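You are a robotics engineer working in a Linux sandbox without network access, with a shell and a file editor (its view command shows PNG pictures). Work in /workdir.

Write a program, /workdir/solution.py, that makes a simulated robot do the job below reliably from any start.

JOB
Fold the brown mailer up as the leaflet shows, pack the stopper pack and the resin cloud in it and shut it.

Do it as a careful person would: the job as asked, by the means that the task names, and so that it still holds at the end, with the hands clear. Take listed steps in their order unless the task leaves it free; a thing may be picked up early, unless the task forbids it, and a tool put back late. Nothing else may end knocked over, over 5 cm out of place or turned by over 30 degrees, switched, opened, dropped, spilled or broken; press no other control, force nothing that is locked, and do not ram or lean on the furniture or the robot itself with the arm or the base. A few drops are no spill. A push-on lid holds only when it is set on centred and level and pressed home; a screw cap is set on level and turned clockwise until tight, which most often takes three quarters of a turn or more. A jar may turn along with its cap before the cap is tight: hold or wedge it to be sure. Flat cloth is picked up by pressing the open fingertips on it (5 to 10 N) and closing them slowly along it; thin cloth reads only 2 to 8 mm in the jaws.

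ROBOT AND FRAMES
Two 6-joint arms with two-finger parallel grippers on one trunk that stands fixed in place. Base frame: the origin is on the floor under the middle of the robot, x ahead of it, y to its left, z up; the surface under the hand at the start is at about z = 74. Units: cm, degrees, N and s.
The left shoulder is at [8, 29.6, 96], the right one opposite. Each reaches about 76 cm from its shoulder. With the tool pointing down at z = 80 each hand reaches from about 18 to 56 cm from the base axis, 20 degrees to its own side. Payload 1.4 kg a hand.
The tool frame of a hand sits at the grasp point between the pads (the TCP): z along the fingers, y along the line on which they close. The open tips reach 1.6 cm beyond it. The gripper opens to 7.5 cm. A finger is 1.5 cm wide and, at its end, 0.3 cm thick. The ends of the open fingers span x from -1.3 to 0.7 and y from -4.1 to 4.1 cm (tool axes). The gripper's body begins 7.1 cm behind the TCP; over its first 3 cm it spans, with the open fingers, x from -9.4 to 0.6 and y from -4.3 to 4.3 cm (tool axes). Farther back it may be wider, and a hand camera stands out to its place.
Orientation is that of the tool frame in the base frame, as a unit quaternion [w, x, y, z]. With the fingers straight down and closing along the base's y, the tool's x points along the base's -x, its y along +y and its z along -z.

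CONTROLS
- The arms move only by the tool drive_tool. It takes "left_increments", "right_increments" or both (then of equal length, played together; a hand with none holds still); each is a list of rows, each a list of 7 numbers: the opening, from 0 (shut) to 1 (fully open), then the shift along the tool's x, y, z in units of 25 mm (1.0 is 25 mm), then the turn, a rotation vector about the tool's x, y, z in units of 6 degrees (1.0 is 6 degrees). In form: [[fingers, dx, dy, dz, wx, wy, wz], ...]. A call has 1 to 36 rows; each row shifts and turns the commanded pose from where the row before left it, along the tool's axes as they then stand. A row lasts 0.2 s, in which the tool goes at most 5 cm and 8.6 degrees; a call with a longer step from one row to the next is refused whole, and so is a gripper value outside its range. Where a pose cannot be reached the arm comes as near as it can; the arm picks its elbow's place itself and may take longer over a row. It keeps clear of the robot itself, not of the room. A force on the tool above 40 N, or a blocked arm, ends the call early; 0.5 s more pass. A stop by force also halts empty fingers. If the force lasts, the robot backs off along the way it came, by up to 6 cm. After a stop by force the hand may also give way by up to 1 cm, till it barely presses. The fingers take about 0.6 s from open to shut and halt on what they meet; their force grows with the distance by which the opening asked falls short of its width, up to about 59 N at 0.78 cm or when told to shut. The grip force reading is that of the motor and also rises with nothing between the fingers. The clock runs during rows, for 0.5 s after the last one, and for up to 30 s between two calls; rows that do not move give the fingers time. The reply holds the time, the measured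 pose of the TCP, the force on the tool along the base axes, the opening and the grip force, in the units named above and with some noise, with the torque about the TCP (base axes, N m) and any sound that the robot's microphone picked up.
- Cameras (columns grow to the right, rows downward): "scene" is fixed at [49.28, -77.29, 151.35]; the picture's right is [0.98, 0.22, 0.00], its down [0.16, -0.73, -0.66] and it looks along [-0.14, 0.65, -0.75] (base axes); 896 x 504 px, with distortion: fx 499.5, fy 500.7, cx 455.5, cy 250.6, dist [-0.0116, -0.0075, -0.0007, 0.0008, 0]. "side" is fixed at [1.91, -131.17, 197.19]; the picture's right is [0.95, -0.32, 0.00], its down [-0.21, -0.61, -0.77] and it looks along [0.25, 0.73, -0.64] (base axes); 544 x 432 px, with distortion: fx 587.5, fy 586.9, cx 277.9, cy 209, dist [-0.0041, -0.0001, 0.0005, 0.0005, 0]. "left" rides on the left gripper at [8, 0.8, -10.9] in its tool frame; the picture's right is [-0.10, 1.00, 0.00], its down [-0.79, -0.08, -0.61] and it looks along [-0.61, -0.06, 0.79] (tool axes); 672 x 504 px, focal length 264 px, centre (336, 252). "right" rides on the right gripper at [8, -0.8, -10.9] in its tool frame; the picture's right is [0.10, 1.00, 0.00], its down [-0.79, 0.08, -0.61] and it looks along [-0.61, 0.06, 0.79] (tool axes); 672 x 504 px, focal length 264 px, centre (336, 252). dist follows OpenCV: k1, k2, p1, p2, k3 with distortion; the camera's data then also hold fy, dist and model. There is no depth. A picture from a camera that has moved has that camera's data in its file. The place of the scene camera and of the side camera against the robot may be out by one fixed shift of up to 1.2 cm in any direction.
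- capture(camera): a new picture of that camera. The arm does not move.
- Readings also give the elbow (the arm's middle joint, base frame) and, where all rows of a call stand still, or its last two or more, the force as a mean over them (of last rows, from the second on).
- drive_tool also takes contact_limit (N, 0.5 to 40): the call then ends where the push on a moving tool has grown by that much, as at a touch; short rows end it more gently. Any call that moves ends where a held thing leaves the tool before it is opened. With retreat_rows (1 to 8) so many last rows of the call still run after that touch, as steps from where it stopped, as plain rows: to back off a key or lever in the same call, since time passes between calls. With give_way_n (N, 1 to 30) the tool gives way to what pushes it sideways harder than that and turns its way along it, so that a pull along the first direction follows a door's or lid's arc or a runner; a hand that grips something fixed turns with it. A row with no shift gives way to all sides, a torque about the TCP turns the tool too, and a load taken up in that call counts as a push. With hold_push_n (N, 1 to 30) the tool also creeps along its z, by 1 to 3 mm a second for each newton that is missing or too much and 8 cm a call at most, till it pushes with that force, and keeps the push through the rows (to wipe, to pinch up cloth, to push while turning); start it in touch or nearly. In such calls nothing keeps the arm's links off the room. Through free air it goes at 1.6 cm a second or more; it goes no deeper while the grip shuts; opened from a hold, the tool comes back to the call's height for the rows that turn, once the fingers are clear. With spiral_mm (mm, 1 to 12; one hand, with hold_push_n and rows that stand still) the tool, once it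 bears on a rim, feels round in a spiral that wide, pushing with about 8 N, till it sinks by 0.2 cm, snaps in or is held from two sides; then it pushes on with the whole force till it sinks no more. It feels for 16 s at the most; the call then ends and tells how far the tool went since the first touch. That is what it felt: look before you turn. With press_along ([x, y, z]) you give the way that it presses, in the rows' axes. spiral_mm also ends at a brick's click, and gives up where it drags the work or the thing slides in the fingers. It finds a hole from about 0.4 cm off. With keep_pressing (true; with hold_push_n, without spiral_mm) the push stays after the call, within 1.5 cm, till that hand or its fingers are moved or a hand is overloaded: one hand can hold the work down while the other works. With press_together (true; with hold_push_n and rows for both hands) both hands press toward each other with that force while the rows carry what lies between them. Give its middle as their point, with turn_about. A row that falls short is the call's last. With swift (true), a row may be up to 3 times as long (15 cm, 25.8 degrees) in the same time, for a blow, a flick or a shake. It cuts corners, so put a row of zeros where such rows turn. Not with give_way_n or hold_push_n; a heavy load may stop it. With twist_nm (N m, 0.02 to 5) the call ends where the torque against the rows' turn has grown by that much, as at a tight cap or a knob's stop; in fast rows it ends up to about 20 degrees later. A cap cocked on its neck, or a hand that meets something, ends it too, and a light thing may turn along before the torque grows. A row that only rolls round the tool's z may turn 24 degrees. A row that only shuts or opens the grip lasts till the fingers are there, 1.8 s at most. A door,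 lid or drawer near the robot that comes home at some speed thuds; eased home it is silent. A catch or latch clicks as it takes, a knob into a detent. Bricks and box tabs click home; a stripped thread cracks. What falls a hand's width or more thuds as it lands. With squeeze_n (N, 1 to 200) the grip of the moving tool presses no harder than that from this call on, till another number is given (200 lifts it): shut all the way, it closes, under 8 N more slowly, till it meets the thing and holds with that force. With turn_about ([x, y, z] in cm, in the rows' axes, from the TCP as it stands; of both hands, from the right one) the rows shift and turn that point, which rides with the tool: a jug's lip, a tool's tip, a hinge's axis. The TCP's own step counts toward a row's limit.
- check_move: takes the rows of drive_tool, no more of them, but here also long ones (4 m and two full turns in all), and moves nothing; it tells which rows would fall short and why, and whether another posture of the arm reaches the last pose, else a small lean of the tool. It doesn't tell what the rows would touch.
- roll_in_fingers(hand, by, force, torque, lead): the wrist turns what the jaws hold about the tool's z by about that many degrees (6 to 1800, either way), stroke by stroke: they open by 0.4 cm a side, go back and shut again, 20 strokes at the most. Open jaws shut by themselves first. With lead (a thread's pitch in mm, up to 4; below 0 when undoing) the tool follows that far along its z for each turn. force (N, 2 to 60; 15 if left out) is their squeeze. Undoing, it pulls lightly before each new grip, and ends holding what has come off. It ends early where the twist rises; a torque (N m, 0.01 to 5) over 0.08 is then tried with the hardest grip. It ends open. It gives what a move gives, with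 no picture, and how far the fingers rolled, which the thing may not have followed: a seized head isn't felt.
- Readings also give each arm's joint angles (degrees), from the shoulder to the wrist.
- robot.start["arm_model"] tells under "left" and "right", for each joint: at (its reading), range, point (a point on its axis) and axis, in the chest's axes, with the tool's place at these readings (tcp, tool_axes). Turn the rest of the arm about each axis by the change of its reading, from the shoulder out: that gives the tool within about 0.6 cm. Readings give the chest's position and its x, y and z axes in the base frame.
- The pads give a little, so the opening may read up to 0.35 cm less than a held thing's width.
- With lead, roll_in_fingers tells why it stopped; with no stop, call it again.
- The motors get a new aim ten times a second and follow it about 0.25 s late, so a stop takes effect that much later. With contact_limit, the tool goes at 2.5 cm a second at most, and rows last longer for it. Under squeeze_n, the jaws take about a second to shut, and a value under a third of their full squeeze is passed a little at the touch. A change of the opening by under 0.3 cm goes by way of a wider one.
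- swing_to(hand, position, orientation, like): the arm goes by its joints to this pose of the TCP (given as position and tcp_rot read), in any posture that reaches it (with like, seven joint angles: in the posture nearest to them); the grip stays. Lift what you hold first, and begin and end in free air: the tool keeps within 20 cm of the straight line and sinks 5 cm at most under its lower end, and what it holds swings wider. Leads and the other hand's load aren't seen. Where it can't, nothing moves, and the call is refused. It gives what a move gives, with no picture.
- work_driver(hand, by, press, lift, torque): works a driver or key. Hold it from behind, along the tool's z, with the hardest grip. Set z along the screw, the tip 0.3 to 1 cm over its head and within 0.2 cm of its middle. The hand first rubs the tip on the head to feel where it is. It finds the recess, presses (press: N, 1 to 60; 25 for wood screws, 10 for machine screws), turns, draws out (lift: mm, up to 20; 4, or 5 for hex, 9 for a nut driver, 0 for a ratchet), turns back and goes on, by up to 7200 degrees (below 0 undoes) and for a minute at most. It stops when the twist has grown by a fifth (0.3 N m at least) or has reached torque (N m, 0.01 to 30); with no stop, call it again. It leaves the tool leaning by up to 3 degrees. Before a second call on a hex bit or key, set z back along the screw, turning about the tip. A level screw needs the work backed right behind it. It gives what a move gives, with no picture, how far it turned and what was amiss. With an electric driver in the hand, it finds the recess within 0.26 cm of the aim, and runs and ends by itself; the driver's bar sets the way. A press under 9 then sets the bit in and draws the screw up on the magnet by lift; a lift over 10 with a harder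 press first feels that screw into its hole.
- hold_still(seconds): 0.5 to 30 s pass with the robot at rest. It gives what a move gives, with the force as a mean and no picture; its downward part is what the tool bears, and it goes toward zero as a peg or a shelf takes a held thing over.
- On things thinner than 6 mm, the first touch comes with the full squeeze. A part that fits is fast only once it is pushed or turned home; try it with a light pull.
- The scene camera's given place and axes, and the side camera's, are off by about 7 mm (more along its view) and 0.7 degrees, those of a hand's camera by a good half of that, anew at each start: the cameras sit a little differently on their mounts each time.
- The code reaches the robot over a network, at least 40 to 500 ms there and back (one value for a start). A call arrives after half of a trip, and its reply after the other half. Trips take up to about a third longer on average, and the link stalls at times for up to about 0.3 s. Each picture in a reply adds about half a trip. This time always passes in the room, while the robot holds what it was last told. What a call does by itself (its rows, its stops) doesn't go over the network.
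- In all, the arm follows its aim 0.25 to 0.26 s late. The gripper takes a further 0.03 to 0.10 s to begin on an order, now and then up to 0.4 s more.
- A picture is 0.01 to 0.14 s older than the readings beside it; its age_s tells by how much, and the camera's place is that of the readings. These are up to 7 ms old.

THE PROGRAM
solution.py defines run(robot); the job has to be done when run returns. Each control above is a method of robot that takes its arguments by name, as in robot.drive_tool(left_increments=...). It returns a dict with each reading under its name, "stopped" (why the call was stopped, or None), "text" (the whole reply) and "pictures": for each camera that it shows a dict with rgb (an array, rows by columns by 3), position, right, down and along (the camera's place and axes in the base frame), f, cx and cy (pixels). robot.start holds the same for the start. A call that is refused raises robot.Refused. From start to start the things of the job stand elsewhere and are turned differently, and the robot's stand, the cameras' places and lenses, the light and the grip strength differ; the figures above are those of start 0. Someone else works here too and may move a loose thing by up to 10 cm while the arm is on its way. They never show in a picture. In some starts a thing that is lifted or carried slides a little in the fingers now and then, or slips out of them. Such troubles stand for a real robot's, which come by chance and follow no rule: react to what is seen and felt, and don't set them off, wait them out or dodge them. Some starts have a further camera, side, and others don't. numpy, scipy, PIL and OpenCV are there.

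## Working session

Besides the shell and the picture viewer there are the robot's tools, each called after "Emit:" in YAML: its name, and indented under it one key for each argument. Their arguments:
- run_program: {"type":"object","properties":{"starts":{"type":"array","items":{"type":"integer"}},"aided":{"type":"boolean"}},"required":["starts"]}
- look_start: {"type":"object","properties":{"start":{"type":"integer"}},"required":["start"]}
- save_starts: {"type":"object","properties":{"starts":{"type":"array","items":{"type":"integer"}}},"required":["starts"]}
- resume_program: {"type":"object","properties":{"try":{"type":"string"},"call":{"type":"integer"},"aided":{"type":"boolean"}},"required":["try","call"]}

Start 0 reads:
clock: 0.0
left_position: [31.78, 23.5, 98.74]
left_tcp_rot: [0.002, 0.002, 1.0, -0.001]
left_force: [-0.1, 0.2, 0.2]
left_wrist_torque: [0.03, 0.0, -0.02]
left_finger_gap: 7.51
left_grip_force: 0.0
left_joint angles: [12.1, 7.7, 0.0, 94.6, 77.4, 89.9, 11.8]
left_elbow: [11.4, 28.82, 122.2]
right_position: [27.08, -3.4, 95.2]
right_tcp_rot: [-0.001, -0.002, 1.0, 0.004]
right_force: [-0.2, -0.6, 0.6]
right_wrist_torque: [-0.01, 0.02, -0.02]
right_finger_gap: 7.51
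right_grip_force: 0.0
right_joint angles: [46.1, 21.2, 0.0, 85.8, 72.7, 89.6, 45.9]
right_elbow: [13.98, -21.73, 120.6]
chest position: [-0.01, -0.01, 96.0]
chest axes: [[1.0, 0.0, 0.0], [0.0, 1.0, 0.0], [0.0, 0.0, 1.0]]
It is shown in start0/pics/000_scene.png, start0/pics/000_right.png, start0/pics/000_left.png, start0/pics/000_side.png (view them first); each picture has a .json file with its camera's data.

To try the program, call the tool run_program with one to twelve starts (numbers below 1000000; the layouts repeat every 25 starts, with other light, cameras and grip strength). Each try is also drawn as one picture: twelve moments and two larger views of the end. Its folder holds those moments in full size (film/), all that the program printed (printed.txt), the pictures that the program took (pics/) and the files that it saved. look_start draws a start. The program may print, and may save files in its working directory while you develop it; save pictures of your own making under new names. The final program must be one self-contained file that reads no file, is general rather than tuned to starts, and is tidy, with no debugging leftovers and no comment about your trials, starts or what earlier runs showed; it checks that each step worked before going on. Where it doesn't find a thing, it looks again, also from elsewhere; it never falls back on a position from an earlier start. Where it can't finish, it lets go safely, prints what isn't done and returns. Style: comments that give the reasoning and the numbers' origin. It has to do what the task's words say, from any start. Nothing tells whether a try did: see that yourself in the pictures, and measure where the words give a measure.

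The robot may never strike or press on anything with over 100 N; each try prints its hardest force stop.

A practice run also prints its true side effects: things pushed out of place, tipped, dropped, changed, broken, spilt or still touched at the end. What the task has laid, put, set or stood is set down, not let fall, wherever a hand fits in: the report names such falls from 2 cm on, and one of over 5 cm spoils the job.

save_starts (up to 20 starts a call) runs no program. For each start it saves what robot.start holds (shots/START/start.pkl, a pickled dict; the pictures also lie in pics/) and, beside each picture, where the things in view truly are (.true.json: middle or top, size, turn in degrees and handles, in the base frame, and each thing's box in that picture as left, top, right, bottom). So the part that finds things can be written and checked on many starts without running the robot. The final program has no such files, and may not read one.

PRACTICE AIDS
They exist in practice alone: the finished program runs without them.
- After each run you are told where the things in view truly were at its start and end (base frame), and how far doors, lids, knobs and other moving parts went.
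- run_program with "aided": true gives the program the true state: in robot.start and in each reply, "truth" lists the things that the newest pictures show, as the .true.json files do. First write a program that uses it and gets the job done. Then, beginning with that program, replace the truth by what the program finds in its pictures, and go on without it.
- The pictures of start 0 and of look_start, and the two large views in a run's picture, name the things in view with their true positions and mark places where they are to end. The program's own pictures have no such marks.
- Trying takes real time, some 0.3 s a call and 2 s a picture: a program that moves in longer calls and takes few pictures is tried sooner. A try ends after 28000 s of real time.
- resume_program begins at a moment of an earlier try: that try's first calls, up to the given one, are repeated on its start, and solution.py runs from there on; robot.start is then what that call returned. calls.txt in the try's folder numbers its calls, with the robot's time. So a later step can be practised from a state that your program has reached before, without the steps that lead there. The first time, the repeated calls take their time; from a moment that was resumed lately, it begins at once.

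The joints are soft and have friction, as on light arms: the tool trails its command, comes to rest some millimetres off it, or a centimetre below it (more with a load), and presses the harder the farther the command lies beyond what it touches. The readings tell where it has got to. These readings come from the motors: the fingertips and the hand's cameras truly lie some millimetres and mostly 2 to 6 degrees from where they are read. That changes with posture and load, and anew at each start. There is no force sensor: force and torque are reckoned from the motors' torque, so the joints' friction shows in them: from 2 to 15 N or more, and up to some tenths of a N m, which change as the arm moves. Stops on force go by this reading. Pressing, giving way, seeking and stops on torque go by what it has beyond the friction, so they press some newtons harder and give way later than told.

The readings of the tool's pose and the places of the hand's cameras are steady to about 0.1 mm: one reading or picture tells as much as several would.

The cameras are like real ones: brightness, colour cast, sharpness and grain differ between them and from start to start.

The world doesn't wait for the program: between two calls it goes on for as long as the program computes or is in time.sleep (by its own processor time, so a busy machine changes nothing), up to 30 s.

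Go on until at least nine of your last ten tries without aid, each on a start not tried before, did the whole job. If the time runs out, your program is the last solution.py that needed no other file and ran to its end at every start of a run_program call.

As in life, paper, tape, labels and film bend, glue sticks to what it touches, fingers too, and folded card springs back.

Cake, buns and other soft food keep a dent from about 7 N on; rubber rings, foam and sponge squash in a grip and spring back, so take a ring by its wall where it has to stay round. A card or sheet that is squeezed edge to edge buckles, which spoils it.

```bash
cd /workdir; ls -laR . | head -50; cat start0/pics/*.json; nproc; free -g; python3 -V; pip list 2>/dev/null
```

```text
.:
total 16
drwxr-xr-x  4 agent agent 4096 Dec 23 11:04 .
drwxr-xr-x 22 root  root  4096 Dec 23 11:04 ..
drwxr-xr-x  2 agent agent 4096 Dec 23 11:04 pics
drwxr-xr-x  3 agent agent 4096 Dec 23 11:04 start0

./pics:
total 8
drwxr-xr-x 2 agent agent 4096 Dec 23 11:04 .
drwxr-xr-x 4 agent agent 4096 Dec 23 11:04 ..

./start0:
total 12
drwxr-xr-x 3 agent agent 4096 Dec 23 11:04 .
drwxr-xr-x 4 agent agent 4096 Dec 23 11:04 ..
drwxr-xr-x 2 agent agent 4096 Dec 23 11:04 pics

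./start0/pics:
total 1876
drwxr-xr-x 2 agent agent   4096 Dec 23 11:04 .
drwxr-xr-x 3 agent agent   4096 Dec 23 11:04 ..
-rw-r--r-- 1 agent agent    196 Jan  1  1970 000_left.json
-rw-r--r-- 1 agent agent 486075 Jan  1  1970 000_left.png
-rw-r--r-- 1 agent agent    196 Jan  1  1970 000_right.json
-rw-r--r-- 1 agent agent 460692 Jan  1  1970 000_right.png
-rw-r--r-- 1 agent agent    276 Jan  1  1970 000_scene.json
-rw-r--r-- 1 agent agent 596675 Jan  1  1970 000_scene.png
-rw-r--r-- 1 agent agent    276 Jan  1  1970 000_side.json
-rw-r--r-- 1 agent agent 344710 Jan  1  1970 000_side.png
{"position": [23.68, 24.24, 109.65], "right": [0.104, 0.9946, -0.0004], "down": [0.7832, -0.0816, 0.6165], "along": [0.613, -0.0644, -0.7874], "f": 264.1, "cx": 336.0, "cy": 252.0, "age_s": 0.047}{"position": [19.06, -4.28, 106.12], "right": [-0.1003, 0.9949, 0.0097], "down": [0.7868, 0.0734, 0.6129], "along": [0.6091, 0.0691, -0.7901], "f": 264.1, "cx": 336.0, "cy": 252.0, "age_s": 0.038}{"position": [49.28, -77.29, 151.35], "right": [0.9758, 0.2186, 0.0], "down": [0.1639, -0.7316, -0.6617], "along": [-0.1446, 0.6457, -0.7498], "f": 499.5, "cx": 455.5, "cy": 250.6, "fy": 500.7, "dist": [-0.0116, -0.0075, -0.0007, 0.0008, 0], "model": "radial", "age_s": 0.075}{"position": [1.91, -131.17, 197.19], "right": [0.9463, -0.3232, 0.0], "down": [-0.2069, -0.6057, -0.7683], "along": [0.2483, 0.7271, -0.6401], "f": 587.5, "cx": 277.9, "cy": 209.0, "fy": 586.9, "dist": [-0.0041, -0.0001, 0.0005, 0.0005, 0], "model": "radial", "age_s": 0.104}2
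               total        used        free      shared  buff/cache   available
Mem:               3           0           3           0           0           3
Swap:              0           0           0
Python 3.13.15
```

View /workdir/start0/pics/000_scene.png

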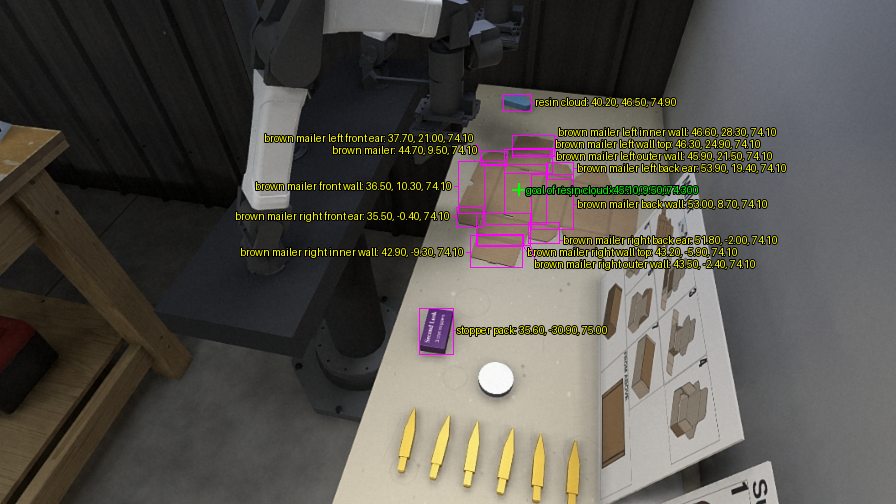

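View /workdir/start0/pics/000_right.png

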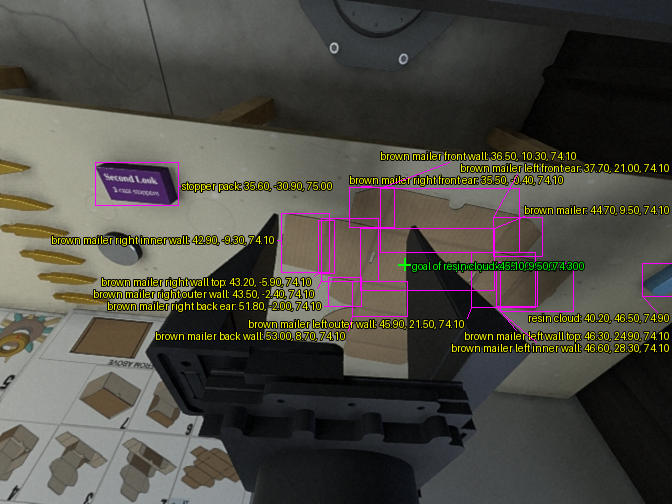

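View /workdir/start0/pics/000_left.png

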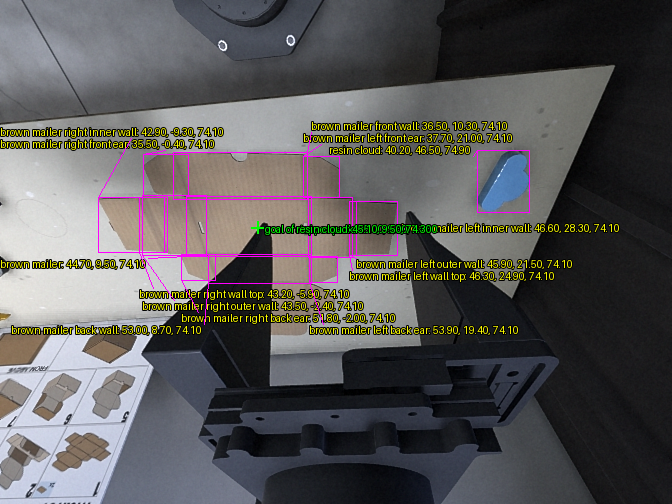

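View /workdir/start0/pics/000_side.png

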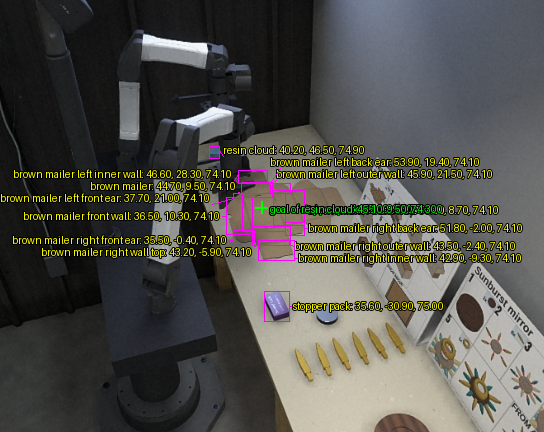

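Emit:
save_starts:
  starts: [0,1,2,3,4,5,6,7,8,9,10,11,12,13,14,15,16,17,18,19]

```text
shots/0: start.pkl, pics/000_scene.true.json, pics/000_right.true.json, pics/000_left.true.json, pics/000_side.true.json
shots/1: start.pkl, pics/000_scene.true.json, pics/000_right.true.json, pics/000_left.true.json, pics/000_side.true.json
shots/2: start.pkl, pics/000_scene.true.json, pics/000_right.true.json, pics/000_left.true.json, pics/000_side.true.json
shots/3: start.pkl, pics/000_scene.true.json, pics/000_right.true.json, pics/000_left.true.json, pics/000_side.true.json
shots/4: start.pkl, pics/000_scene.true.json, pics/000_right.true.json, pics/000_left.true.json, pics/000_side.true.json
shots/5: start.pkl, pics/000_scene.true.json, pics/000_right.true.json, pics/000_left.true.json, pics/000_side.true.json
shots/6: start.pkl, pics/000_scene.true.json, pics/000_right.true.json, pics/000_left.true.json, pics/000_side.true.json
shots/7: start.pkl, pics/000_scene.true.json, pics/000_right.true.json, pics/000_left.true.json, pics/000_side.true.json
shots/8: start.pkl, pics/000_scene.true.json, pics/000_right.true.json, pics/000_left.true.json, pics/000_side.true.json
shots/9: start.pkl, pics/000_scene.true.json, pics/000_right.true.json, pics/000_left.true.json, pics/000_side.true.json
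shots/10: start.pkl, pics/000_scene.true.json, pics/000_right.true.json, pics/000_left.true.json, pics/000_side.true.json
shots/11: start.pkl, pics/000_scene.true.json, pics/000_right.true.json, pics/000_left.true.json, pics/000_side.true.json
shots/12: start.pkl, pics/000_scene.true.json, pics/000_right.true.json, pics/000_left.true.json, pics/000_side.true.json
shots/13: start.pkl, pics/000_scene.true.json, pics/000_right.true.json, pics/000_left.true.json, pics/000_side.true.json
shots/14: start.pkl, pics/000_scene.true.json, pics/000_right.true.json, pics/000_left.true.json, pics/000_side.true.json
shots/15: start.pkl, pics/000_scene.true.json, pics/000_right.true.json, pics/000_left.true.json, pics/000_side.true.json
shots/16: start.pkl, pics/000_scene.true.json, pics/000_right.true.json, pics/000_left.true.json, pics/000_side.true.json
shots/17: start.pkl, pics/000_scene.true.json, pics/000_right.true.json, pics/000_left.true.json, pics/000_side.true.json
shots/18: start.pkl, pics/000_scene.true.json, pics/000_right.true.json, pics/000_left.true.json, pics/000_side.true.json
shots/19: start.pkl, pics/000_scene.true.json, pics/000_right.true.json, pics/000_left.true.json, pics/000_side.true.json
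```

```bash
cd /workdir; ls shots/0 shots/0/pics; cat shots/0/pics/*scene.true.json
```

```text
shots/0:
pics
start.pkl

shots/0/pics:
000_left.json
000_left.png
000_left.true.json
000_right.json
000_right.png
000_right.true.json
000_scene.json
000_scene.png
000_scene.true.json
000_side.json
000_side.png
000_side.true.json
{"time_s": 0.0, "things": [{"name": "brown mailer", "centre": [44.7, 9.5, 74.1], "size": [17.6, 10.3, 0.3], "yaw": -96.0, "tilt": 0, "foot_top_z": [74.0, 74.3], "box": [484, 164, 546, 224]}, {"name": "stopper pack", "centre": [35.6, -30.9, 75.0], "size": [8.0, 4.5, 2.0], "yaw": 92.0, "tilt": 0, "foot_top_z": [74.0, 76.0], "box": [419, 308, 453, 354]}, {"name": "brown mailer inside", "top": [45.1, 9.5, 74.3], "size": [13.2, 7.6], "yaw": -96.0}, {"name": "resin cloud", "centre": [40.2, 46.5, 74.9], "size": [8.2, 4.8, 1.8], "yaw": -17.0, "tilt": 0, "foot_top_z": [74.0, 75.8], "box": [503, 94, 531, 111]}, {"name": "brown mailer right front ear", "centre": [35.5, -0.4, 74.1], "handles": [[35.8, -2.1, 74.1]], "moves": "turns", "axis": [-1.0, 0.1, 0.0], "pivot": [35.6, 1.9, 74.1], "now": -0.0, "shut_open": [90.0, 0.0], "box": [456, 207, 483, 227]}, {"name": "brown mailer left front ear", "centre": [37.7, 21.0, 74.1], "handles": [[38.2, 22.7, 74.1]], "moves": "turns", "axis": [1.0, -0.1, 0.0], "pivot": [37.2, 18.8, 74.1], "now": -0.0, "shut_open": [90.0, 0.0], "box": [480, 151, 507, 165]}, {"name": "brown mailer right wall top", "centre": [43.2, -5.9, 74.1], "moves": "turns", "axis": [-1.0, 0.1, 0.0], "pivot": [43.2, -5.5, 74.1], "now": -0.0, "shut_open": [90.0, 0.0], "box": [477, 234, 523, 246]}, {"name": "brown mailer right outer wall", "centre": [43.5, -2.4, 74.1], "moves": "turns", "axis": [-1.0, 0.1, 0.0], "pivot": [43.9, 0.7, 74.1], "now": -0.0, "shut_open":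 [90.0, 0.0], "box": [476, 213, 530, 245]}, {"name": "brown mailer right inner wall", "centre": [42.9, -9.3, 74.1], "handles": [[42.6, -11.6, 74.1]], "moves": "turns", "axis": [-1.0, 0.1, 0.0], "pivot": [43.2, -6.2, 74.1], "now": -0.0, "shut_open": [90.0, 0.0], "box": [470, 235, 522, 267]}, {"name": "brown mailer front wall", "centre": [36.5, 10.3, 74.1], "moves": "turns", "axis": [0.1, 1.0, 0.0], "pivot": [39.6, 10.0, 74.1], "now": 0.0, "shut_open": [90.0, 0.0], "box": [458, 161, 504, 213]}, {"name": "brown mailer left outer wall", "centre": [45.9, 21.5, 74.1], "moves": "turns", "axis": [1.0, -0.1, 0.0], "pivot": [45.6, 18.3, 74.1], "now": -0.0, "shut_open": [90.0, 0.0], "box": [504, 149, 552, 173]}, {"name": "brown mailer left wall top", "centre": [46.3, 24.9, 74.1], "moves": "turns", "axis": [1.0, -0.1, 0.0], "pivot": [46.2, 24.6, 74.1], "now": -0.0, "shut_open": [90.0, 0.0], "box": [512, 148, 551, 157]}, {"name": "brown mailer left inner wall", "centre": [46.6, 28.3, 74.1], "handles": [[46.8, 30.6, 74.1]], "moves": "turns", "axis": [1.0, -0.1, 0.0], "pivot": [46.3, 25.2, 74.1], "now": -0.0, "shut_open": [90.0, 0.0], "box": [512, 135, 554, 155]}, {"name": "brown mailer right back ear", "centre": [51.8, -2.0, 74.1], "handles": [[51.2, -3.6, 74.1]], "moves": "turns", "axis": [-1.0, 0.1, 0.0], "pivot": [52.2, 0.2, 74.1], "now": 0.0, "shut_open": [90.0, 0.0], "box": [528, 222, 559, 243]}, {"name": "brown mailer left back ear", "centre": [53.9, 19.4, 74.1], "handles": [[53.7, 21.1, 74.1]], "moves": "turns", "axis": [1.0, -0.1, 0.0], "pivot": [53.9, 17.1, 74.1], "now": 0.0, "shut_open": [90.0, 0.0], "box": [547, 162, 573, 179]}, {"name": "brown mailer back wall", "centre": [53.0, 8.7, 74.1], "moves": "turns", "axis": [-0.1, -1.0, 0.0], "pivot": [49.9, 9.0, 74.1], "now": -0.0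, "shut_open": [90.0, 0.0], "box": [531, 174, 573, 229]}]}
```

Emit:
save_starts:
  starts: [20,21,22,23,24,25,26,27,28,29]

```text
shots/20: start.pkl, pics/000_scene.true.json, pics/000_right.true.json, pics/000_left.true.json, pics/000_side.true.json
shots/21: start.pkl, pics/000_scene.true.json, pics/000_right.true.json, pics/000_left.true.json, pics/000_side.true.json
shots/22: start.pkl, pics/000_scene.true.json, pics/000_right.true.json, pics/000_left.true.json, pics/000_side.true.json
shots/23: start.pkl, pics/000_scene.true.json, pics/000_right.true.json, pics/000_left.true.json, pics/000_side.true.json
shots/24: start.pkl, pics/000_scene.true.json, pics/000_right.true.json, pics/000_left.true.json, pics/000_side.true.json
shots/25: start.pkl, pics/000_scene.true.json, pics/000_right.true.json, pics/000_left.true.json, pics/000_side.true.json
shots/26: start.pkl, pics/000_scene.true.json, pics/000_right.true.json, pics/000_left.true.json, pics/000_side.true.json
shots/27: start.pkl, pics/000_scene.true.json, pics/000_right.true.json, pics/000_left.true.json, pics/000_side.true.json
shots/28: start.pkl, pics/000_scene.true.json, pics/000_right.true.json, pics/000_left.true.json, pics/000_side.true.json
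shots/29: start.pkl, pics/000_scene.true.json, pics/000_right.true.json, pics/000_left.true.json, pics/000_side.true.json
```

```bash
cd /workdir; cat > /tmp/a.py <<'E'
import json,glob,pickle,numpy as np
for s in range(30):
    T={}
    for f in glob.glob(f'shots/{s}/pics/*.true.json'):
        for t in json.load(open(f))['things']: T[t['name']]=t
    st=pickle.load(open(f'shots/{s}/start.pkl','rb'))
    print(s, list(st['pictures']), st['left_position'], st['right_position'], st['chest position'], st['pictures']['scene']['position'])
    for n,t in T.items():
        if 'moves' not in t: print('    ',n,t.get('centre',t.get('top')),t['size'],t['yaw'])
    print('    ',[n[13:] for n,t in T.items() if 'moves' in t and not ('wall' in n or 'front ear' in n or 'back ear' in n)])
print({k:v for k,v in st.items() if k!='pictures'})
E
python3 /tmp/a.py
```

```text
0 ['scene', 'right', 'left', 'side'] [31.78, 23.5, 98.74] [27.08, -3.4, 95.2] [-0.01, -0.01, 96.0] [ 49.28 -77.29 151.35]
     brown mailer [44.7, 9.5, 74.1] [17.6, 10.3, 0.3] -96.0
     stopper pack [35.6, -30.9, 75.0] [8.0, 4.5, 2.0] 92.0
     brown mailer inside [45.1, 9.5, 74.3] [13.2, 7.6] -96.0
     resin cloud [40.2, 46.5, 74.9] [8.2, 4.8, 1.8] -17.0
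     []
1 ['scene', 'right', 'left', 'side'] [31.24, 24.04, 95.69] [27.25, -3.1, 97.93] [0.01, 0.0, 95.98] [-28.73 -41.95 136.99]
     brown mailer [38.2, 9.1, 74.2] [17.6, 10.3, 0.3] -69.0
     stopper pack [33.8, -15.6, 75.0] [8.0, 4.5, 2.0] 65.0
     brown mailer inside [38.6, 9.3, 74.3] [13.2, 7.6] -69.0
     resin cloud [37.4, 38.4, 74.9] [8.2, 4.8, 1.8] 119.0
     ['left lid wing']
2 ['scene', 'right', 'left', 'side'] [31.68, 10.97, 95.67] [30.05, -14.46, 101.68] [-0.0, -0.0, 96.01] [ 20.97 -83.33 144.14]
     brown mailer [47.2, -2.8, 74.2] [17.6, 10.3, 0.3] -55.0
     stopper pack [42.5, -36.8, 75.0] [8.0, 4.5, 2.0] 175.0
     brown mailer inside [47.5, -2.6, 74.3] [13.2, 7.6] -55.0
     resin cloud [41.0, 30.4, 74.9] [8.2, 4.8, 1.8] -33.0
     ['left lid wing', 'lid']
3 ['scene', 'right', 'left', 'side'] [18.61, 63.26, 95.22] [31.5, -34.8, 95.01] [-0.01, -0.0, 96.0] [ 95.24 -47.99 143.63]
     brown mailer [41.8, 30.9, 74.1] [17.6, 10.3, 0.3] -25.0
     stopper pack [54.5, 6.9, 75.0] [8.0, 4.5, 2.0] 42.0
     brown mailer inside [41.9, 31.3, 74.3] [13.2, 7.6] -25.0
     resin cloud [15.2, 49.8, 74.9] [8.2, 4.8, 1.8] -90.0
     ['left lid wing', 'lid', 'tuck flap']
4 ['scene', 'right', 'left', 'side'] [30.9, 13.02, 95.2] [25.71, -9.61, 101.4] [0.01, 0.01, 95.99] [ 26.52 -76.75 151.17]
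     brown mailer [40.7, -0.4, 74.1] [17.6, 10.3, 0.3] -73.0
     stopper pack [37.9, -25.5, 75.0] [8.0, 4.5, 2.0] -40.0
     brown mailer inside [41.1, -0.3, 74.3] [13.2, 7.6] -73.0
     resin cloud [49.7, 21.4, 74.9] [8.2, 4.8, 1.8] 58.0
     ['left lid wing', 'lid']
5 ['scene', 'right', 'left', 'side'] [29.5, 15.84, 100.49] [35.06, -48.9, 95.54] [0.02, 0.0, 96.01] [-57.32 -93.4  198.34]
     brown mailer [46.8, 10.2, 74.2] [17.6, 10.3, 0.3] -106.0
     stopper pack [38.6, -39.0, 75.0] [8.0, 4.5, 2.0] -58.0
     brown mailer inside [47.2, 10.1, 74.3] [13.2, 7.6] -106.0
     resin cloud [41.0, 35.0, 74.9] [8.2, 4.8, 1.8] -106.0
     long gold ray [55.9, -60.7, 74.6] [9.9, 1.7, 1.2] 92.0
     round mirror [47.5, -48.0, 74.7] [5.8, 5.8, 1.4] -90.0
     leaflet [63.4, -31.3, 88.7] [42.0, 12.1, 29.5] -102.0
     []
6 ['scene', 'right', 'left', 'side'] [34.27, 19.68, 95.16] [31.88, -9.75, 95.22] [-0.01, -0.0, 96.02] [ 29.54 -72.94 135.36]
     brown mailer [50.3, 8.0, 74.1] [17.6, 10.3, 0.3] -70.0
     stopper pack [49.0, -21.1, 75.0] [8.0, 4.5, 2.0] -112.0
     brown mailer inside [50.7, 8.2, 74.3] [13.2, 7.6] -70.0
     resin cloud [52.2, 37.6, 74.9] [8.2, 4.8, 1.8] 126.0
     ['left lid wing']
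7 ['scene', 'right', 'left', 'side'] [31.44, 11.74, 95.17] [32.36, -8.19, 95.21] [-0.01, -0.01, 96.02] [ 67.09 -67.39 159.2 ]
     brown mailer [38.6, 2.9, 74.1] [17.6, 10.3, 0.3] -117.0
     stopper pack [37.1, -33.3, 75.0] [8.0, 4.5, 2.0] -101.0
     brown mailer inside [39.0, 2.7, 74.3] [13.2, 7.6] -117.0
     resin cloud [36.6, 35.0, 74.9] [8.2, 4.8, 1.8] 94.0
     ['right lid wing']
8 ['scene', 'right', 'left', 'side'] [29.69, 15.49, 99.86] [26.33, -7.69, 97.98] [-0.0, 0.0, 96.01] [ 31.92 -81.3  152.22]
     brown mailer [45.1, 5.1, 74.2] [17.6, 10.3, 0.3] -112.0
     stopper pack [35.2, -32.7, 75.0] [8.0, 4.5, 2.0] 92.0
     brown mailer inside [45.5, 4.9, 74.3] [13.2, 7.6] -112.0
     resin cloud [44.9, 32.4, 74.9] [8.2, 4.8, 1.8] 169.0
     []
9 ['scene', 'right', 'left', 'side'] [35.27, 17.68, 95.71] [31.84, -10.46, 95.69] [-0.0, 0.0, 95.98] [  14.95 -105.28  170.13]
     brown mailer [51.5, 6.7, 74.2] [17.6, 10.3, 0.3] 37.0
     stopper pack [39.2, -24.1, 75.0] [8.0, 4.5, 2.0] 158.0
     brown mailer inside [51.3, 7.0, 74.3] [13.2, 7.6] 37.0
     resin cloud [63.6, 37.9, 74.9] [8.2, 4.8, 1.8] -139.0
     ['left lid wing', 'lid', 'tuck flap', 'right lid wing']
10 ['scene', 'right', 'left', 'side'] [31.13, 11.65, 95.21] [26.34, -46.35, 95.17] [0.01, 0.0, 96.01] [ 34.52 -79.31 157.21]
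     brown mailer [48.6, -1.1, 74.1] [17.6, 10.3, 0.3] -63.0
     stopper pack [50.2, -27.7, 75.0] [8.0, 4.5, 2.0] -59.0
     brown mailer inside [48.9, -0.9, 74.3] [13.2, 7.6] -63.0
     resin cloud [40.6, 32.6, 74.9] [8.2, 4.8, 1.8] -148.0
     long gold ray [51.0, -60.7, 74.6] [9.9, 1.7, 1.2] 91.0
     round mirror [52.5, -48.0, 74.7] [5.8, 5.8, 1.4] -90.0
     ['left lid wing']
11 ['scene', 'right', 'left', 'side'] [30.73, 13.27, 99.39] [26.8, -45.85, 95.17] [-0.02, -0.0, 95.99] [ -15.21 -134.75  180.96]
     brown mailer [37.0, 1.4, 74.1] [17.6, 10.3, 0.3] -61.0
     stopper pack [40.5, -29.9, 75.0] [8.0, 4.5, 2.0] 90.0
     brown mailer inside [37.3, 1.6, 74.3] [13.2, 7.6] -61.0
     resin cloud [39.6, 31.8, 74.9] [8.2, 4.8, 1.8] -162.0
     long gold ray [46.1, -55.7, 74.6] [9.9, 1.7, 1.2] 87.0
     round mirror [42.5, -43.0, 74.7] [5.8, 5.8, 1.4] -90.0
     []
12 ['scene', 'right', 'left', 'side'] [33.54, 20.88, 98.77] [28.97, -41.98, 95.61] [-0.0, 0.02, 96.01] [-12.48 -51.67 191.27]
     brown mailer [43.4, 8.9, 74.2] [17.6, 10.3, 0.3] -106.0
     stopper pack [51.1, -15.8, 75.0] [8.0, 4.5, 2.0] 36.0
     brown mailer inside [43.8, 8.8, 74.3] [13.2, 7.6] -106.0
     resin cloud [41.8, 35.0, 74.9] [8.2, 4.8, 1.8] 140.0
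     long gold ray [51.0, -50.7, 74.6] [9.9, 1.7, 1.2] 91.0
     round mirror [52.5, -38.0, 74.7] [5.8, 5.8, 1.4] -90.0
     []
13 ['scene', 'right', 'left', 'side'] [32.14, 9.52, 95.19] [33.37, -21.12, 95.21] [-0.0, 0.0, 96.01] [ 43.74 -87.3  145.82]
     brown mailer [47.3, -7.7, 74.1] [17.6, 10.3, 0.3] -101.0
     stopper pack [42.9, -22.7, 75.3] [8.0, 4.5, 2.0] -6.0
     brown mailer inside [47.7, -7.7, 74.3] [13.2, 7.6] -101.0
     resin cloud [70.4, 22.3, 74.9] [8.2, 4.8, 1.8] 56.0
     []
14 ['scene', 'right', 'left', 'side'] [24.39, 48.46, 95.13] [34.92, -49.58, 95.14] [-0.02, -0.02, 95.99] [ 28.43 -60.41 167.05]
     brown mailer [44.2, 1.3, 74.2] [17.6, 10.3, 0.3] -127.0
     stopper pack [37.2, -14.3, 75.3] [8.0, 4.5, 2.0] -17.0
     brown mailer inside [44.5, 1.1, 74.3] [13.2, 7.6] -127.0
     resin cloud [64.4, 35.4, 74.9] [8.2, 4.8, 1.8] 73.0
     long gold ray [66.0, -50.7, 74.6] [9.9, 1.7, 1.2] 90.0
     round mirror [52.5, -38.0, 74.7] [5.8, 5.8, 1.4] -90.0
     mirror hub [54.0, -77.0, 75.2] [12.8, 12.8, 2.5] -90.0
     ['right lid wing']
15 ['scene', 'right', 'left', 'side'] [28.37, 17.61, 99.88] [32.48, -7.73, 95.72] [-0.0, -0.0, 96.0] [  3.18 -68.26 137.44]
     brown mailer [39.1, 11.0, 74.2] [17.6, 10.3, 0.3] -71.0
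     stopper pack [43.8, -23.3, 75.0] [8.0, 4.5, 2.0] 85.0
     brown mailer inside [39.4, 11.1, 74.3] [13.2, 7.6] -71.0
     resin cloud [51.0, 46.2, 74.9] [8.2, 4.8, 1.8] 49.0
     []
16 ['scene', 'right', 'left', 'side'] [20.69, 51.46, 100.65] [27.26, -2.71, 97.34] [-0.0, -0.0, 95.99] [ 72.45 -80.1  183.24]
     brown mailer [45.2, 15.1, 74.1] [17.6, 10.3, 0.3] -121.0
     stopper pack [41.5, -23.1, 75.0] [8.0, 4.5, 2.0] 38.0
     brown mailer inside [45.5, 14.9, 74.3] [13.2, 7.6] -121.0
     resin cloud [60.4, 48.5, 74.9] [8.2, 4.8, 1.8] 44.0
     ['right lid wing', 'lid']
17 ['scene', 'right', 'left', 'side'] [34.53, 19.16, 95.7] [30.43, -13.82, 95.69] [0.0, -0.02, 95.99] [ 21.61 -85.74 140.38]
     brown mailer [43.0, -0.2, 74.2] [17.6, 10.3, 0.3] -59.0
     stopper pack [39.2, -23.5, 75.0] [8.0, 4.5, 2.0] 109.0
     brown mailer inside [43.3, 0.0, 74.3] [13.2, 7.6] -59.0
     resin cloud [37.8, 33.2, 74.9] [8.2, 4.8, 1.8] -162.0
     ['left lid wing']
18 ['scene', 'right', 'left', 'side'] [26.91, 5.32, 98.94] [29.57, -15.49, 98.58] [-0.0, -0.0, 96.0] [ 20.73 -86.4  139.82]
     brown mailer [43.5, -8.5, 74.2] [17.6, 10.3, 0.3] -105.0
     stopper pack [50.9, -34.8, 75.0] [8.0, 4.5, 2.0] 27.0
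     brown mailer inside [43.9, -8.6, 74.3] [13.2, 7.6] -105.0
     resin cloud [54.5, 33.7, 74.9] [8.2, 4.8, 1.8] 156.0
     ['right lid wing']
19 ['scene', 'right', 'left', 'side'] [27.39, 35.57, 95.65] [31.46, -34.69, 95.56] [0.01, 0.0, 95.99] [ 68.29 -65.05 150.45]
     brown mailer [42.9, 29.2, 74.2] [17.6, 10.3, 0.3] -4.0
     stopper pack [65.5, 14.4, 75.0] [8.0, 4.5, 2.0] 109.0
     brown mailer inside [42.9, 29.6, 74.3] [13.2, 7.6] -4.0
     resin cloud [19.7, 52.7, 74.9] [8.2, 4.8, 1.8] -164.0
     ['left lid wing', 'lid', 'tuck flap']
20 ['scene', 'right', 'left', 'side'] [35.21, 41.34, 95.18] [31.49, -34.77, 95.09] [-0.01, -0.0, 96.0] [ 50.76 -72.76 191.17]
     brown mailer [32.9, 18.0, 74.1] [17.6, 10.3, 0.3] -38.0
     stopper pack [53.7, -5.9, 75.0] [8.0, 4.5, 2.0] 179.0
     brown mailer inside [33.1, 18.3, 74.3] [13.2, 7.6] -38.0
     resin cloud [19.7, 46.2, 74.9] [8.2, 4.8, 1.8] -151.0
     ['left lid wing', 'lid', 'tuck flap', 'right lid wing']
21 ['scene', 'right', 'left', 'side'] [31.86, 23.61, 101.91] [32.5, -8.24, 95.72] [0.01, -0.02, 96.01] [ 62.37 -91.86 175.08]
     brown mailer [40.1, 4.3, 74.2] [17.6, 10.3, 0.3] -50.0
     stopper pack [41.6, -21.7, 75.0] [8.0, 4.5, 2.0] 73.0
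     brown mailer inside [40.4, 4.6, 74.3] [13.2, 7.6] -50.0
     resin cloud [53.6, 41.6, 74.9] [8.2, 4.8, 1.8] 175.0
     ['left lid wing']
22 ['scene', 'right', 'left', 'side'] [35.58, 17.02, 95.72] [32.05, -9.51, 95.69] [0.0, 0.01, 95.99] [ 21.92 -76.67 136.64]
     brown mailer [45.3, 4.6, 74.2] [17.6, 10.3, 0.3] -45.0
     stopper pack [49.6, -30.2, 75.0] [8.0, 4.5, 2.0] 129.0
     brown mailer inside [45.6, 4.9, 74.3] [13.2, 7.6] -45.0
     resin cloud [42.6, 32.5, 74.9] [8.2, 4.8, 1.8] -140.0
     ['left lid wing', 'lid']
23 ['scene', 'right', 'left', 'side'] [26.09, 8.17, 99.19] [29.6, -15.61, 102.0] [-0.01, -0.0, 96.0] [ 20.86 -86.65 150.4 ]
     brown mailer [35.9, -6.6, 74.1] [17.6, 10.3, 0.3] -93.0
     stopper pack [43.8, -29.9, 75.0] [8.0, 4.5, 2.0] 86.0
     brown mailer inside [36.3, -6.6, 74.3] [13.2, 7.6] -93.0
     resin cloud [40.7, 27.0, 74.9] [8.2, 4.8, 1.8] -55.0
     []
24 ['scene', 'right', 'left', 'side'] [17.57, 64.22, 95.31] [27.24, 3.01, 95.72] [0.01, -0.01, 96.01] [ 75.55 -34.48 149.99]
     brown mailer [33.3, 36.8, 74.2] [17.6, 10.3, 0.3] -135.0
     stopper pack [47.8, 4.0, 75.0] [8.0, 4.5, 2.0] -137.0
     brown mailer inside [33.6, 36.6, 74.3] [13.2, 7.6] -135.0
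     resin cloud [14.7, 56.0, 74.9] [8.2, 4.8, 1.8] 50.0
     ['right lid wing', 'lid', 'tuck flap']
25 ['scene', 'right', 'left', 'side'] [32.96, 21.79, 99.06] [28.95, -41.94, 95.07] [-0.0, 0.0, 95.99] [ -6.18 -64.8  197.81]
     brown mailer [44.7, 9.5, 74.1] [17.6, 10.3, 0.3] -96.0
     stopper pack [35.6, -30.9, 75.0] [8.0, 4.5, 2.0] 92.0
     brown mailer inside [45.1, 9.5, 74.3] [13.2, 7.6] -96.0
     resin cloud [40.2, 46.5, 74.9] [8.2, 4.8, 1.8] -17.0
     long gold ray [51.1, -50.7, 74.6] [9.9, 1.7, 1.2] 87.0
     round mirror [47.5, -38.0, 74.7] [5.8, 5.8, 1.4] -90.0
     []
26 ['scene', 'right', 'left', 'side'] [36.69, 26.29, 95.68] [29.77, -40.67, 95.75] [0.01, -0.0, 95.99] [ 42.78 -59.57 161.68]
     brown mailer [38.2, 9.1, 74.2] [17.6, 10.3, 0.3] -69.0
     stopper pack [33.8, -15.6, 75.0] [8.0, 4.5, 2.0] 65.0
     brown mailer inside [38.6, 9.3, 74.3] [13.2, 7.6] -69.0
     resin cloud [37.4, 38.4, 74.9] [8.2, 4.8, 1.8] 119.0
     round mirror [42.5, -43.0, 74.7] [5.8, 5.8, 1.4] -90.0
     long gold ray [41.0, -55.7, 74.6] [9.9, 1.7, 1.2] 91.0
     ['left lid wing', 'lid']
27 ['scene', 'right', 'left', 'side'] [32.47, 7.88, 95.7] [34.87, -18.46, 95.69] [-0.02, 0.01, 96.0] [ 66.23 -83.08 145.44]
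     brown mailer [47.2, -2.8, 74.2] [17.6, 10.3, 0.3] -55.0
     stopper pack [42.5, -36.8, 75.0] [8.0, 4.5, 2.0] 175.0
     brown mailer inside [47.5, -2.6, 74.3] [13.2, 7.6] -55.0
     resin cloud [41.0, 30.4, 74.9] [8.2, 4.8, 1.8] -33.0
     ['left lid wing']
28 ['scene', 'right', 'left', 'side'] [15.86, 54.26, 97.76] [31.49, -34.79, 95.02] [-0.0, 0.02, 96.0] [ 88.33 -91.71 156.28]
     brown mailer [41.8, 30.9, 74.1] [17.6, 10.3, 0.3] -25.0
     stopper pack [54.5, 6.9, 75.0] [8.0, 4.5, 2.0] 42.0
     brown mailer inside [41.9, 31.3, 74.3] [13.2, 7.6] -25.0
     resin cloud [15.2, 49.8, 74.9] [8.2, 4.8, 1.8] -90.0
     ['left lid wing', 'lid', 'tuck flap']
29 ['scene', 'right', 'left', 'side'] [30.44, 14.11, 102.33] [35.41, -17.53, 95.23] [0.01, -0.0, 95.99] [ 17.39 -24.86 176.29]
     brown mailer [40.7, -0.4, 74.1] [17.6, 10.3, 0.3] -73.0
     stopper pack [37.9, -25.5, 75.0] [8.0, 4.5, 2.0] -40.0
     brown mailer inside [41.1, -0.3, 74.3] [13.2, 7.6] -73.0
     resin cloud [49.7, 21.4, 74.9] [8.2, 4.8, 1.8] 58.0
     []
{'stopped': None, 'text': 'clock: 0.0\nleft_position: [30.44, 14.11, 102.33]\nleft_tcp_rot: [0.003, 0.003, 1.0, 0.002]\nleft_force: [-1.6, -0.9, 0.2]\nleft_wrist_torque: [-0.03, 0.0, -0.02]\nleft_finger_gap: 7.5\nleft_grip_force: 0.0\nleft_joint angles: [29.1, 13.3, 0.0, 79.8, 86.7, 90.3, 28.8]\nleft_elbow: [13.0, 26.11, 121.7]\nright_position: [35.41, -17.53, 95.23]\nright_tcp_rot: [0.002, -0.002, 1.0, 0.004]\nright_force: [-1.3, -0.5, -0.1]\nright_wrist_torque: [0.01, -0.01, 0.01]\nright_finger_gap: 7.5\nright_grip_force: 0.1\nright_joint angles: [20.1, 19.3, 0.0, 88.2, 72.2, 89.7, 19.9]\nright_elbow: [16.1, -26.29, 120.9]\nchest position: [0.01, -0.0, 95.99]\nchest axes: [[1.0, 0.0, 0.0], [0.0, 1.0, 0.0], [0.0, 0.0, 1.0]]', 'clock': 0.0, 'left_position':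 [30.44, 14.11, 102.33], 'left_tcp_rot': [0.003, 0.003, 1.0, 0.002], 'left_force': [-1.6, -0.9, 0.2], 'left_wrist_torque': [-0.03, 0.0, -0.02], 'left_finger_gap': 7.5, 'left_grip_force': 0.0, 'left_joint angles': [29.1, 13.3, 0.0, 79.8, 86.7, 90.3, 28.8], 'left_elbow': [13.0, 26.11, 121.7], 'right_position': [35.41, -17.53, 95.23], 'right_tcp_rot': [0.002, -0.002, 1.0, 0.004], 'right_force': [-1.3, -0.5, -0.1], 'right_wrist_torque': [0.01, -0.01, 0.01], 'right_finger_gap': 7.5, 'right_grip_force': 0.1, 'right_joint angles': [20.1, 19.3, 0.0, 88.2, 72.2, 89.7, 19.9], 'right_elbow': [16.1, -26.29, 120.9], 'chest position': [0.01, -0.0, 95.99], 'chest axes': [[1.0, 0.0, 0.0], [0.0, 1.0, 0.0], [0.0, 0.0, 1.0]], 'arm_model': {'left': {'at': [29.1, 13.28, 0.0, 79.79, 86.72, 90.33, 28.8], 'range': [[-148.0, 173.0], [-88.0, 118.0], [0.0, 0.0], [2.0, 175.0], [-88.0, 88.0], [2.0, 178.0], [-118.0, 118.0]], 'point': [[6.0, 30.0, -4.09], [7.75, 29.03, 0.0], [7.75, 29.03, 0.0], [13.05, 26.08, 25.69], [34.71, 14.02, 30.37], [38.18, 12.09, 22.99], [34.75, 14.02, 19.44]], 'axis': [[0.0, 0.0, -1.0], [0.4863, 0.8738, 0.0], [0.0, 0.0, 0.0], [0.4863, 0.8738, 0.0], [0.4863, 0.8738, 0.0], [0.8738, -0.4863, 0.0036], [-0.006, -0.0033, 1.0]], 'slides': [False, False, False, False, False, False, False], 'tcp': [30.43, 14.09, 6.32], 'tool_axes': [[-1.0, 0.0052, -0.006], [0.0052, 1.0, 0.0034], [0.006, 0.0033, -1.0]]}, 'right': {'at': [20.14, 19.35, 0.0, 88.17, 72.19, 89.66, 19.91], 'range': [[-148.0, 173.0], [-88.0, 118.0], [0.0, 0.0], [2.0, 175.0], [-88.0, 88.0], [2.0, 178.0], [-118.0, 118.0]], 'point': [[6.0, -30.0, -4.09], [7.88, -29.31, 0.0], [7.88, -29.31, 0.0], [16.09, -26.3, 24.91], [39.72, -17.63, 23.26], [43.46, -16.26, 15.88], [39.77, -17.6, 12.33]], 'axis': [[0.0, 0.0, 1.0], [-0.3443, 0.9389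, 0.0], [0.0, 0.0, 0.0], [-0.3443, 0.9389, 0.0], [-0.3443, 0.9389, 0.0], [-0.9389, -0.3443, -0.0051], [0.0028, 0.0073, -1.0]], 'slides': [False, False, False, False, False, False, False], 'tcp': [35.4, -17.52, -0.79], 'tool_axes': [[-1.0, -0.004, -0.0028], [-0.004, 1.0, 0.0073], [0.0028, 0.0073, -1.0]]}}}
```

```bash
cd /workdir; mkdir -p v; cat > /tmp/a.py <<'E'
import cv2,numpy as np
for k,rng in enumerate([range(0,9),range(9,18),range(18,27)]):
    ims=[cv2.resize(cv2.imread(f'shots/{s}/pics/000_scene.png'),(640,360)) for s in rng]
    for i,s in zip(ims,rng): cv2.putText(i,str(s),(10,30),0,1,(0,255,255),2)
    cv2.imwrite(f'v/m{k}.jpg',np.vstack([np.hstack(ims[i:i+3]) for i in (0,3,6)]))
for s in range(30): print(s,[cv2.imread(f'shots/{s}/pics/000_{c}.png').shape for c in ('scene','left','side')])
E
python3 /tmp/a.py; python3 -c "
import json,glob
T={}
for f in glob.glob('shots/9/pics/*.true.json'):
    for t in json.load(open(f))['things']: T[t['name']]=t
for t in T.values(): print(t)
"
```

```text
0 [(504, 896, 3), (504, 672, 3), (432, 544, 3)]
1 [(504, 896, 3), (504, 672, 3), (432, 544, 3)]
2 [(504, 896, 3), (504, 672, 3), (432, 544, 3)]
3 [(504, 896, 3), (504, 672, 3), (432, 544, 3)]
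4 [(504, 896, 3), (504, 672, 3), (432, 544, 3)]
5 [(504, 896, 3), (504, 672, 3), (432, 544, 3)]
6 [(504, 896, 3), (504, 672, 3), (432, 544, 3)]
7 [(504, 896, 3), (504, 672, 3), (432, 544, 3)]
8 [(504, 896, 3), (504, 672, 3), (432, 544, 3)]
9 [(504, 896, 3), (504, 672, 3), (432, 544, 3)]
10 [(504, 896, 3), (504, 672, 3), (432, 544, 3)]
11 [(504, 896, 3), (504, 672, 3), (432, 544, 3)]
12 [(504, 896, 3), (504, 672, 3), (432, 544, 3)]
13 [(504, 896, 3), (504, 672, 3), (432, 544, 3)]
14 [(504, 896, 3), (504, 672, 3), (432, 544, 3)]
15 [(504, 896, 3), (504, 672, 3), (432, 544, 3)]
16 [(504, 896, 3), (504, 672, 3), (432, 544, 3)]
17 [(504, 896, 3), (504, 672, 3), (432, 544, 3)]
18 [(504, 896, 3), (504, 672, 3), (432, 544, 3)]
19 [(504, 896, 3), (504, 672, 3), (432, 544, 3)]
20 [(504, 896, 3), (504, 672, 3), (432, 544, 3)]
21 [(504, 896, 3), (504, 672, 3), (432, 544, 3)]
22 [(504, 896, 3), (504, 672, 3), (432, 544, 3)]
23 [(504, 896, 3), (504, 672, 3), (432, 544, 3)]
24 [(504, 896, 3), (504, 672, 3), (432, 544, 3)]
25 [(504, 896, 3), (504, 672, 3), (432, 544, 3)]
26 [(504, 896, 3), (504, 672, 3), (432, 544, 3)]
27 [(504, 896, 3), (504, 672, 3), (432, 544, 3)]
28 [(504, 896, 3), (504, 672, 3), (432, 544, 3)]
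29 [(504, 896, 3), (504, 672, 3), (432, 544, 3)]
{'name': 'brown mailer', 'centre': [51.5, 6.7, 74.2], 'size': [17.6, 10.3, 0.3], 'yaw': 37.0, 'tilt': 0, 'foot_top_z': [74.0, 74.3], 'box': [215, 187, 347, 285]}
{'name': 'stopper pack', 'centre': [39.2, -24.1, 75.0], 'size': [8.0, 4.5, 2.0], 'yaw': 158.0, 'tilt': 0, 'foot_top_z': [74.0, 76.0], 'box': [0, 184, 70, 245]}
{'name': 'brown mailer inside', 'top': [51.3, 7.0, 74.3], 'size': [13.2, 7.6], 'yaw': 37.0}
{'name': 'resin cloud', 'centre': [63.6, 37.9, 74.9], 'size': [8.2, 4.8, 1.8], 'yaw': -139.0, 'tilt': 0, 'foot_top_z': [74.0, 75.8], 'box': [463, 250, 502, 282]}
{'name': 'brown mailer left lid wing', 'centre': [33.6, 13.8, 74.2], 'handles': [[31.2, 13.2, 74.2]], 'moves': 'turns', 'axis': [-0.6, 0.8, 0.0], 'pivot': [35.6, 15.0, 74.2], 'now': -0.0, 'shut_open': [90.0, 0.0], 'box': [268, 69, 337, 157]}
{'name': 'brown mailer lid', 'centre': [41.6, 19.8, 74.2], 'moves': 'turns', 'axis': [0.8, 0.6, 0.0], 'pivot': [44.6, 15.8, 74.2], 'now': -0.0, 'shut_open': [90.0, 0.0], 'box': [286, 88, 427, 226]}
{'name': 'brown mailer left inner wall', 'centre': [36.5, -4.7, 74.2], 'handles': [[34.6, -6.1, 74.2]], 'moves': 'turns', 'axis': [-0.6, 0.8, 0.0], 'pivot': [38.9, -2.8, 74.2], 'now': -0.0, 'shut_open': [90.0, 0.0], 'box': [118, 120, 198, 207]}
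{'name': 'brown mailer tuck flap', 'centre': [36.9, 26.0, 74.1], 'handles': [[35.7, 27.6, 74.1]], 'moves': 'turns', 'axis': [0.8, 0.6, 0.0], 'pivot': [38.6, 23.8, 74.1], 'now': 0.0, 'shut_open': [90.0, 0.0], 'box': [345, 53, 457, 177]}
{'name': 'brown mailer left back ear', 'centre': [38.0, 6.7, 74.2], 'handles': [[36.9, 5.4, 74.2]], 'moves': 'turns', 'axis': [-0.6, 0.8, 0.0], 'pivot': [39.7, 8.3, 74.2], 'now': -0.0, 'shut_open': [90.0, 0.0], 'box': [222, 139, 279, 188]}
{'name': 'brown mailer left wall top', 'centre': [39.2, -2.6, 74.2], 'moves': 'turns', 'axis': [-0.6, 0.8, 0.0], 'pivot': [39.5, -2.4, 74.2], 'now': -0.0, 'shut_open': [90.0, 0.0], 'box': [167, 154, 203, 210]}
{'name': 'brown mailer back wall', 'centre': [46.5, 13.3, 74.2], 'moves': 'turns', 'axis': [0.8, 0.6, 0.0], 'pivot': [48.4, 10.8, 74.2], 'now': -0.0, 'shut_open': [90.0, 0.0], 'box': [253, 154, 375, 252]}
{'name': 'brown mailer left outer wall', 'centre': [42.0, -0.5, 74.2], 'moves': 'turns', 'axis': [-0.6, 0.8, 0.0], 'pivot': [44.5, 1.4, 74.2], 'now': 0.0, 'shut_open': [90.0, 0.0], 'box': [171, 155, 251, 235]}
{'name': 'brown mailer left front ear', 'centre': [47.9, -6.3, 74.2], 'handles': [[46.3, -7.0, 74.2]], 'moves': 'turns', 'axis': [-0.6, 0.8, 0.0], 'pivot': [49.8, -5.1, 74.2], 'now': -0.0, 'shut_open': [90.0, 0.0], 'box': [173, 221, 216, 258]}
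{'name': 'brown mailer right lid wing', 'centre': [49.6, 25.8, 74.2], 'handles': [[50.9, 28.0, 74.2]], 'moves': 'turns', 'axis': [0.6, -0.8, 0.0], 'pivot': [47.9, 24.3, 74.2], 'now': -0.0, 'shut_open': [90.0, 0.0], 'box': [372, 183, 433, 230]}
{'name': 'brown mailer right back ear', 'centre': [55.2, 19.7, 74.2], 'handles': [[56.8, 20.4, 74.2]], 'moves': 'turns', 'axis': [0.6, -0.8, 0.0], 'pivot': [53.3, 18.5, 74.2], 'now': -0.0, 'shut_open': [90.0, 0.0], 'box': [347, 230, 385, 264]}
{'name': 'brown mailer right outer wall', 'centre': [61.1, 13.9, 74.2], 'moves': 'turns', 'axis': [0.6, -0.8, 0.0], 'pivot': [58.6, 12.0, 74.2], 'now': 0.0, 'shut_open': [90.0, 0.0], 'box': [308, 252, 374, 299]}
```

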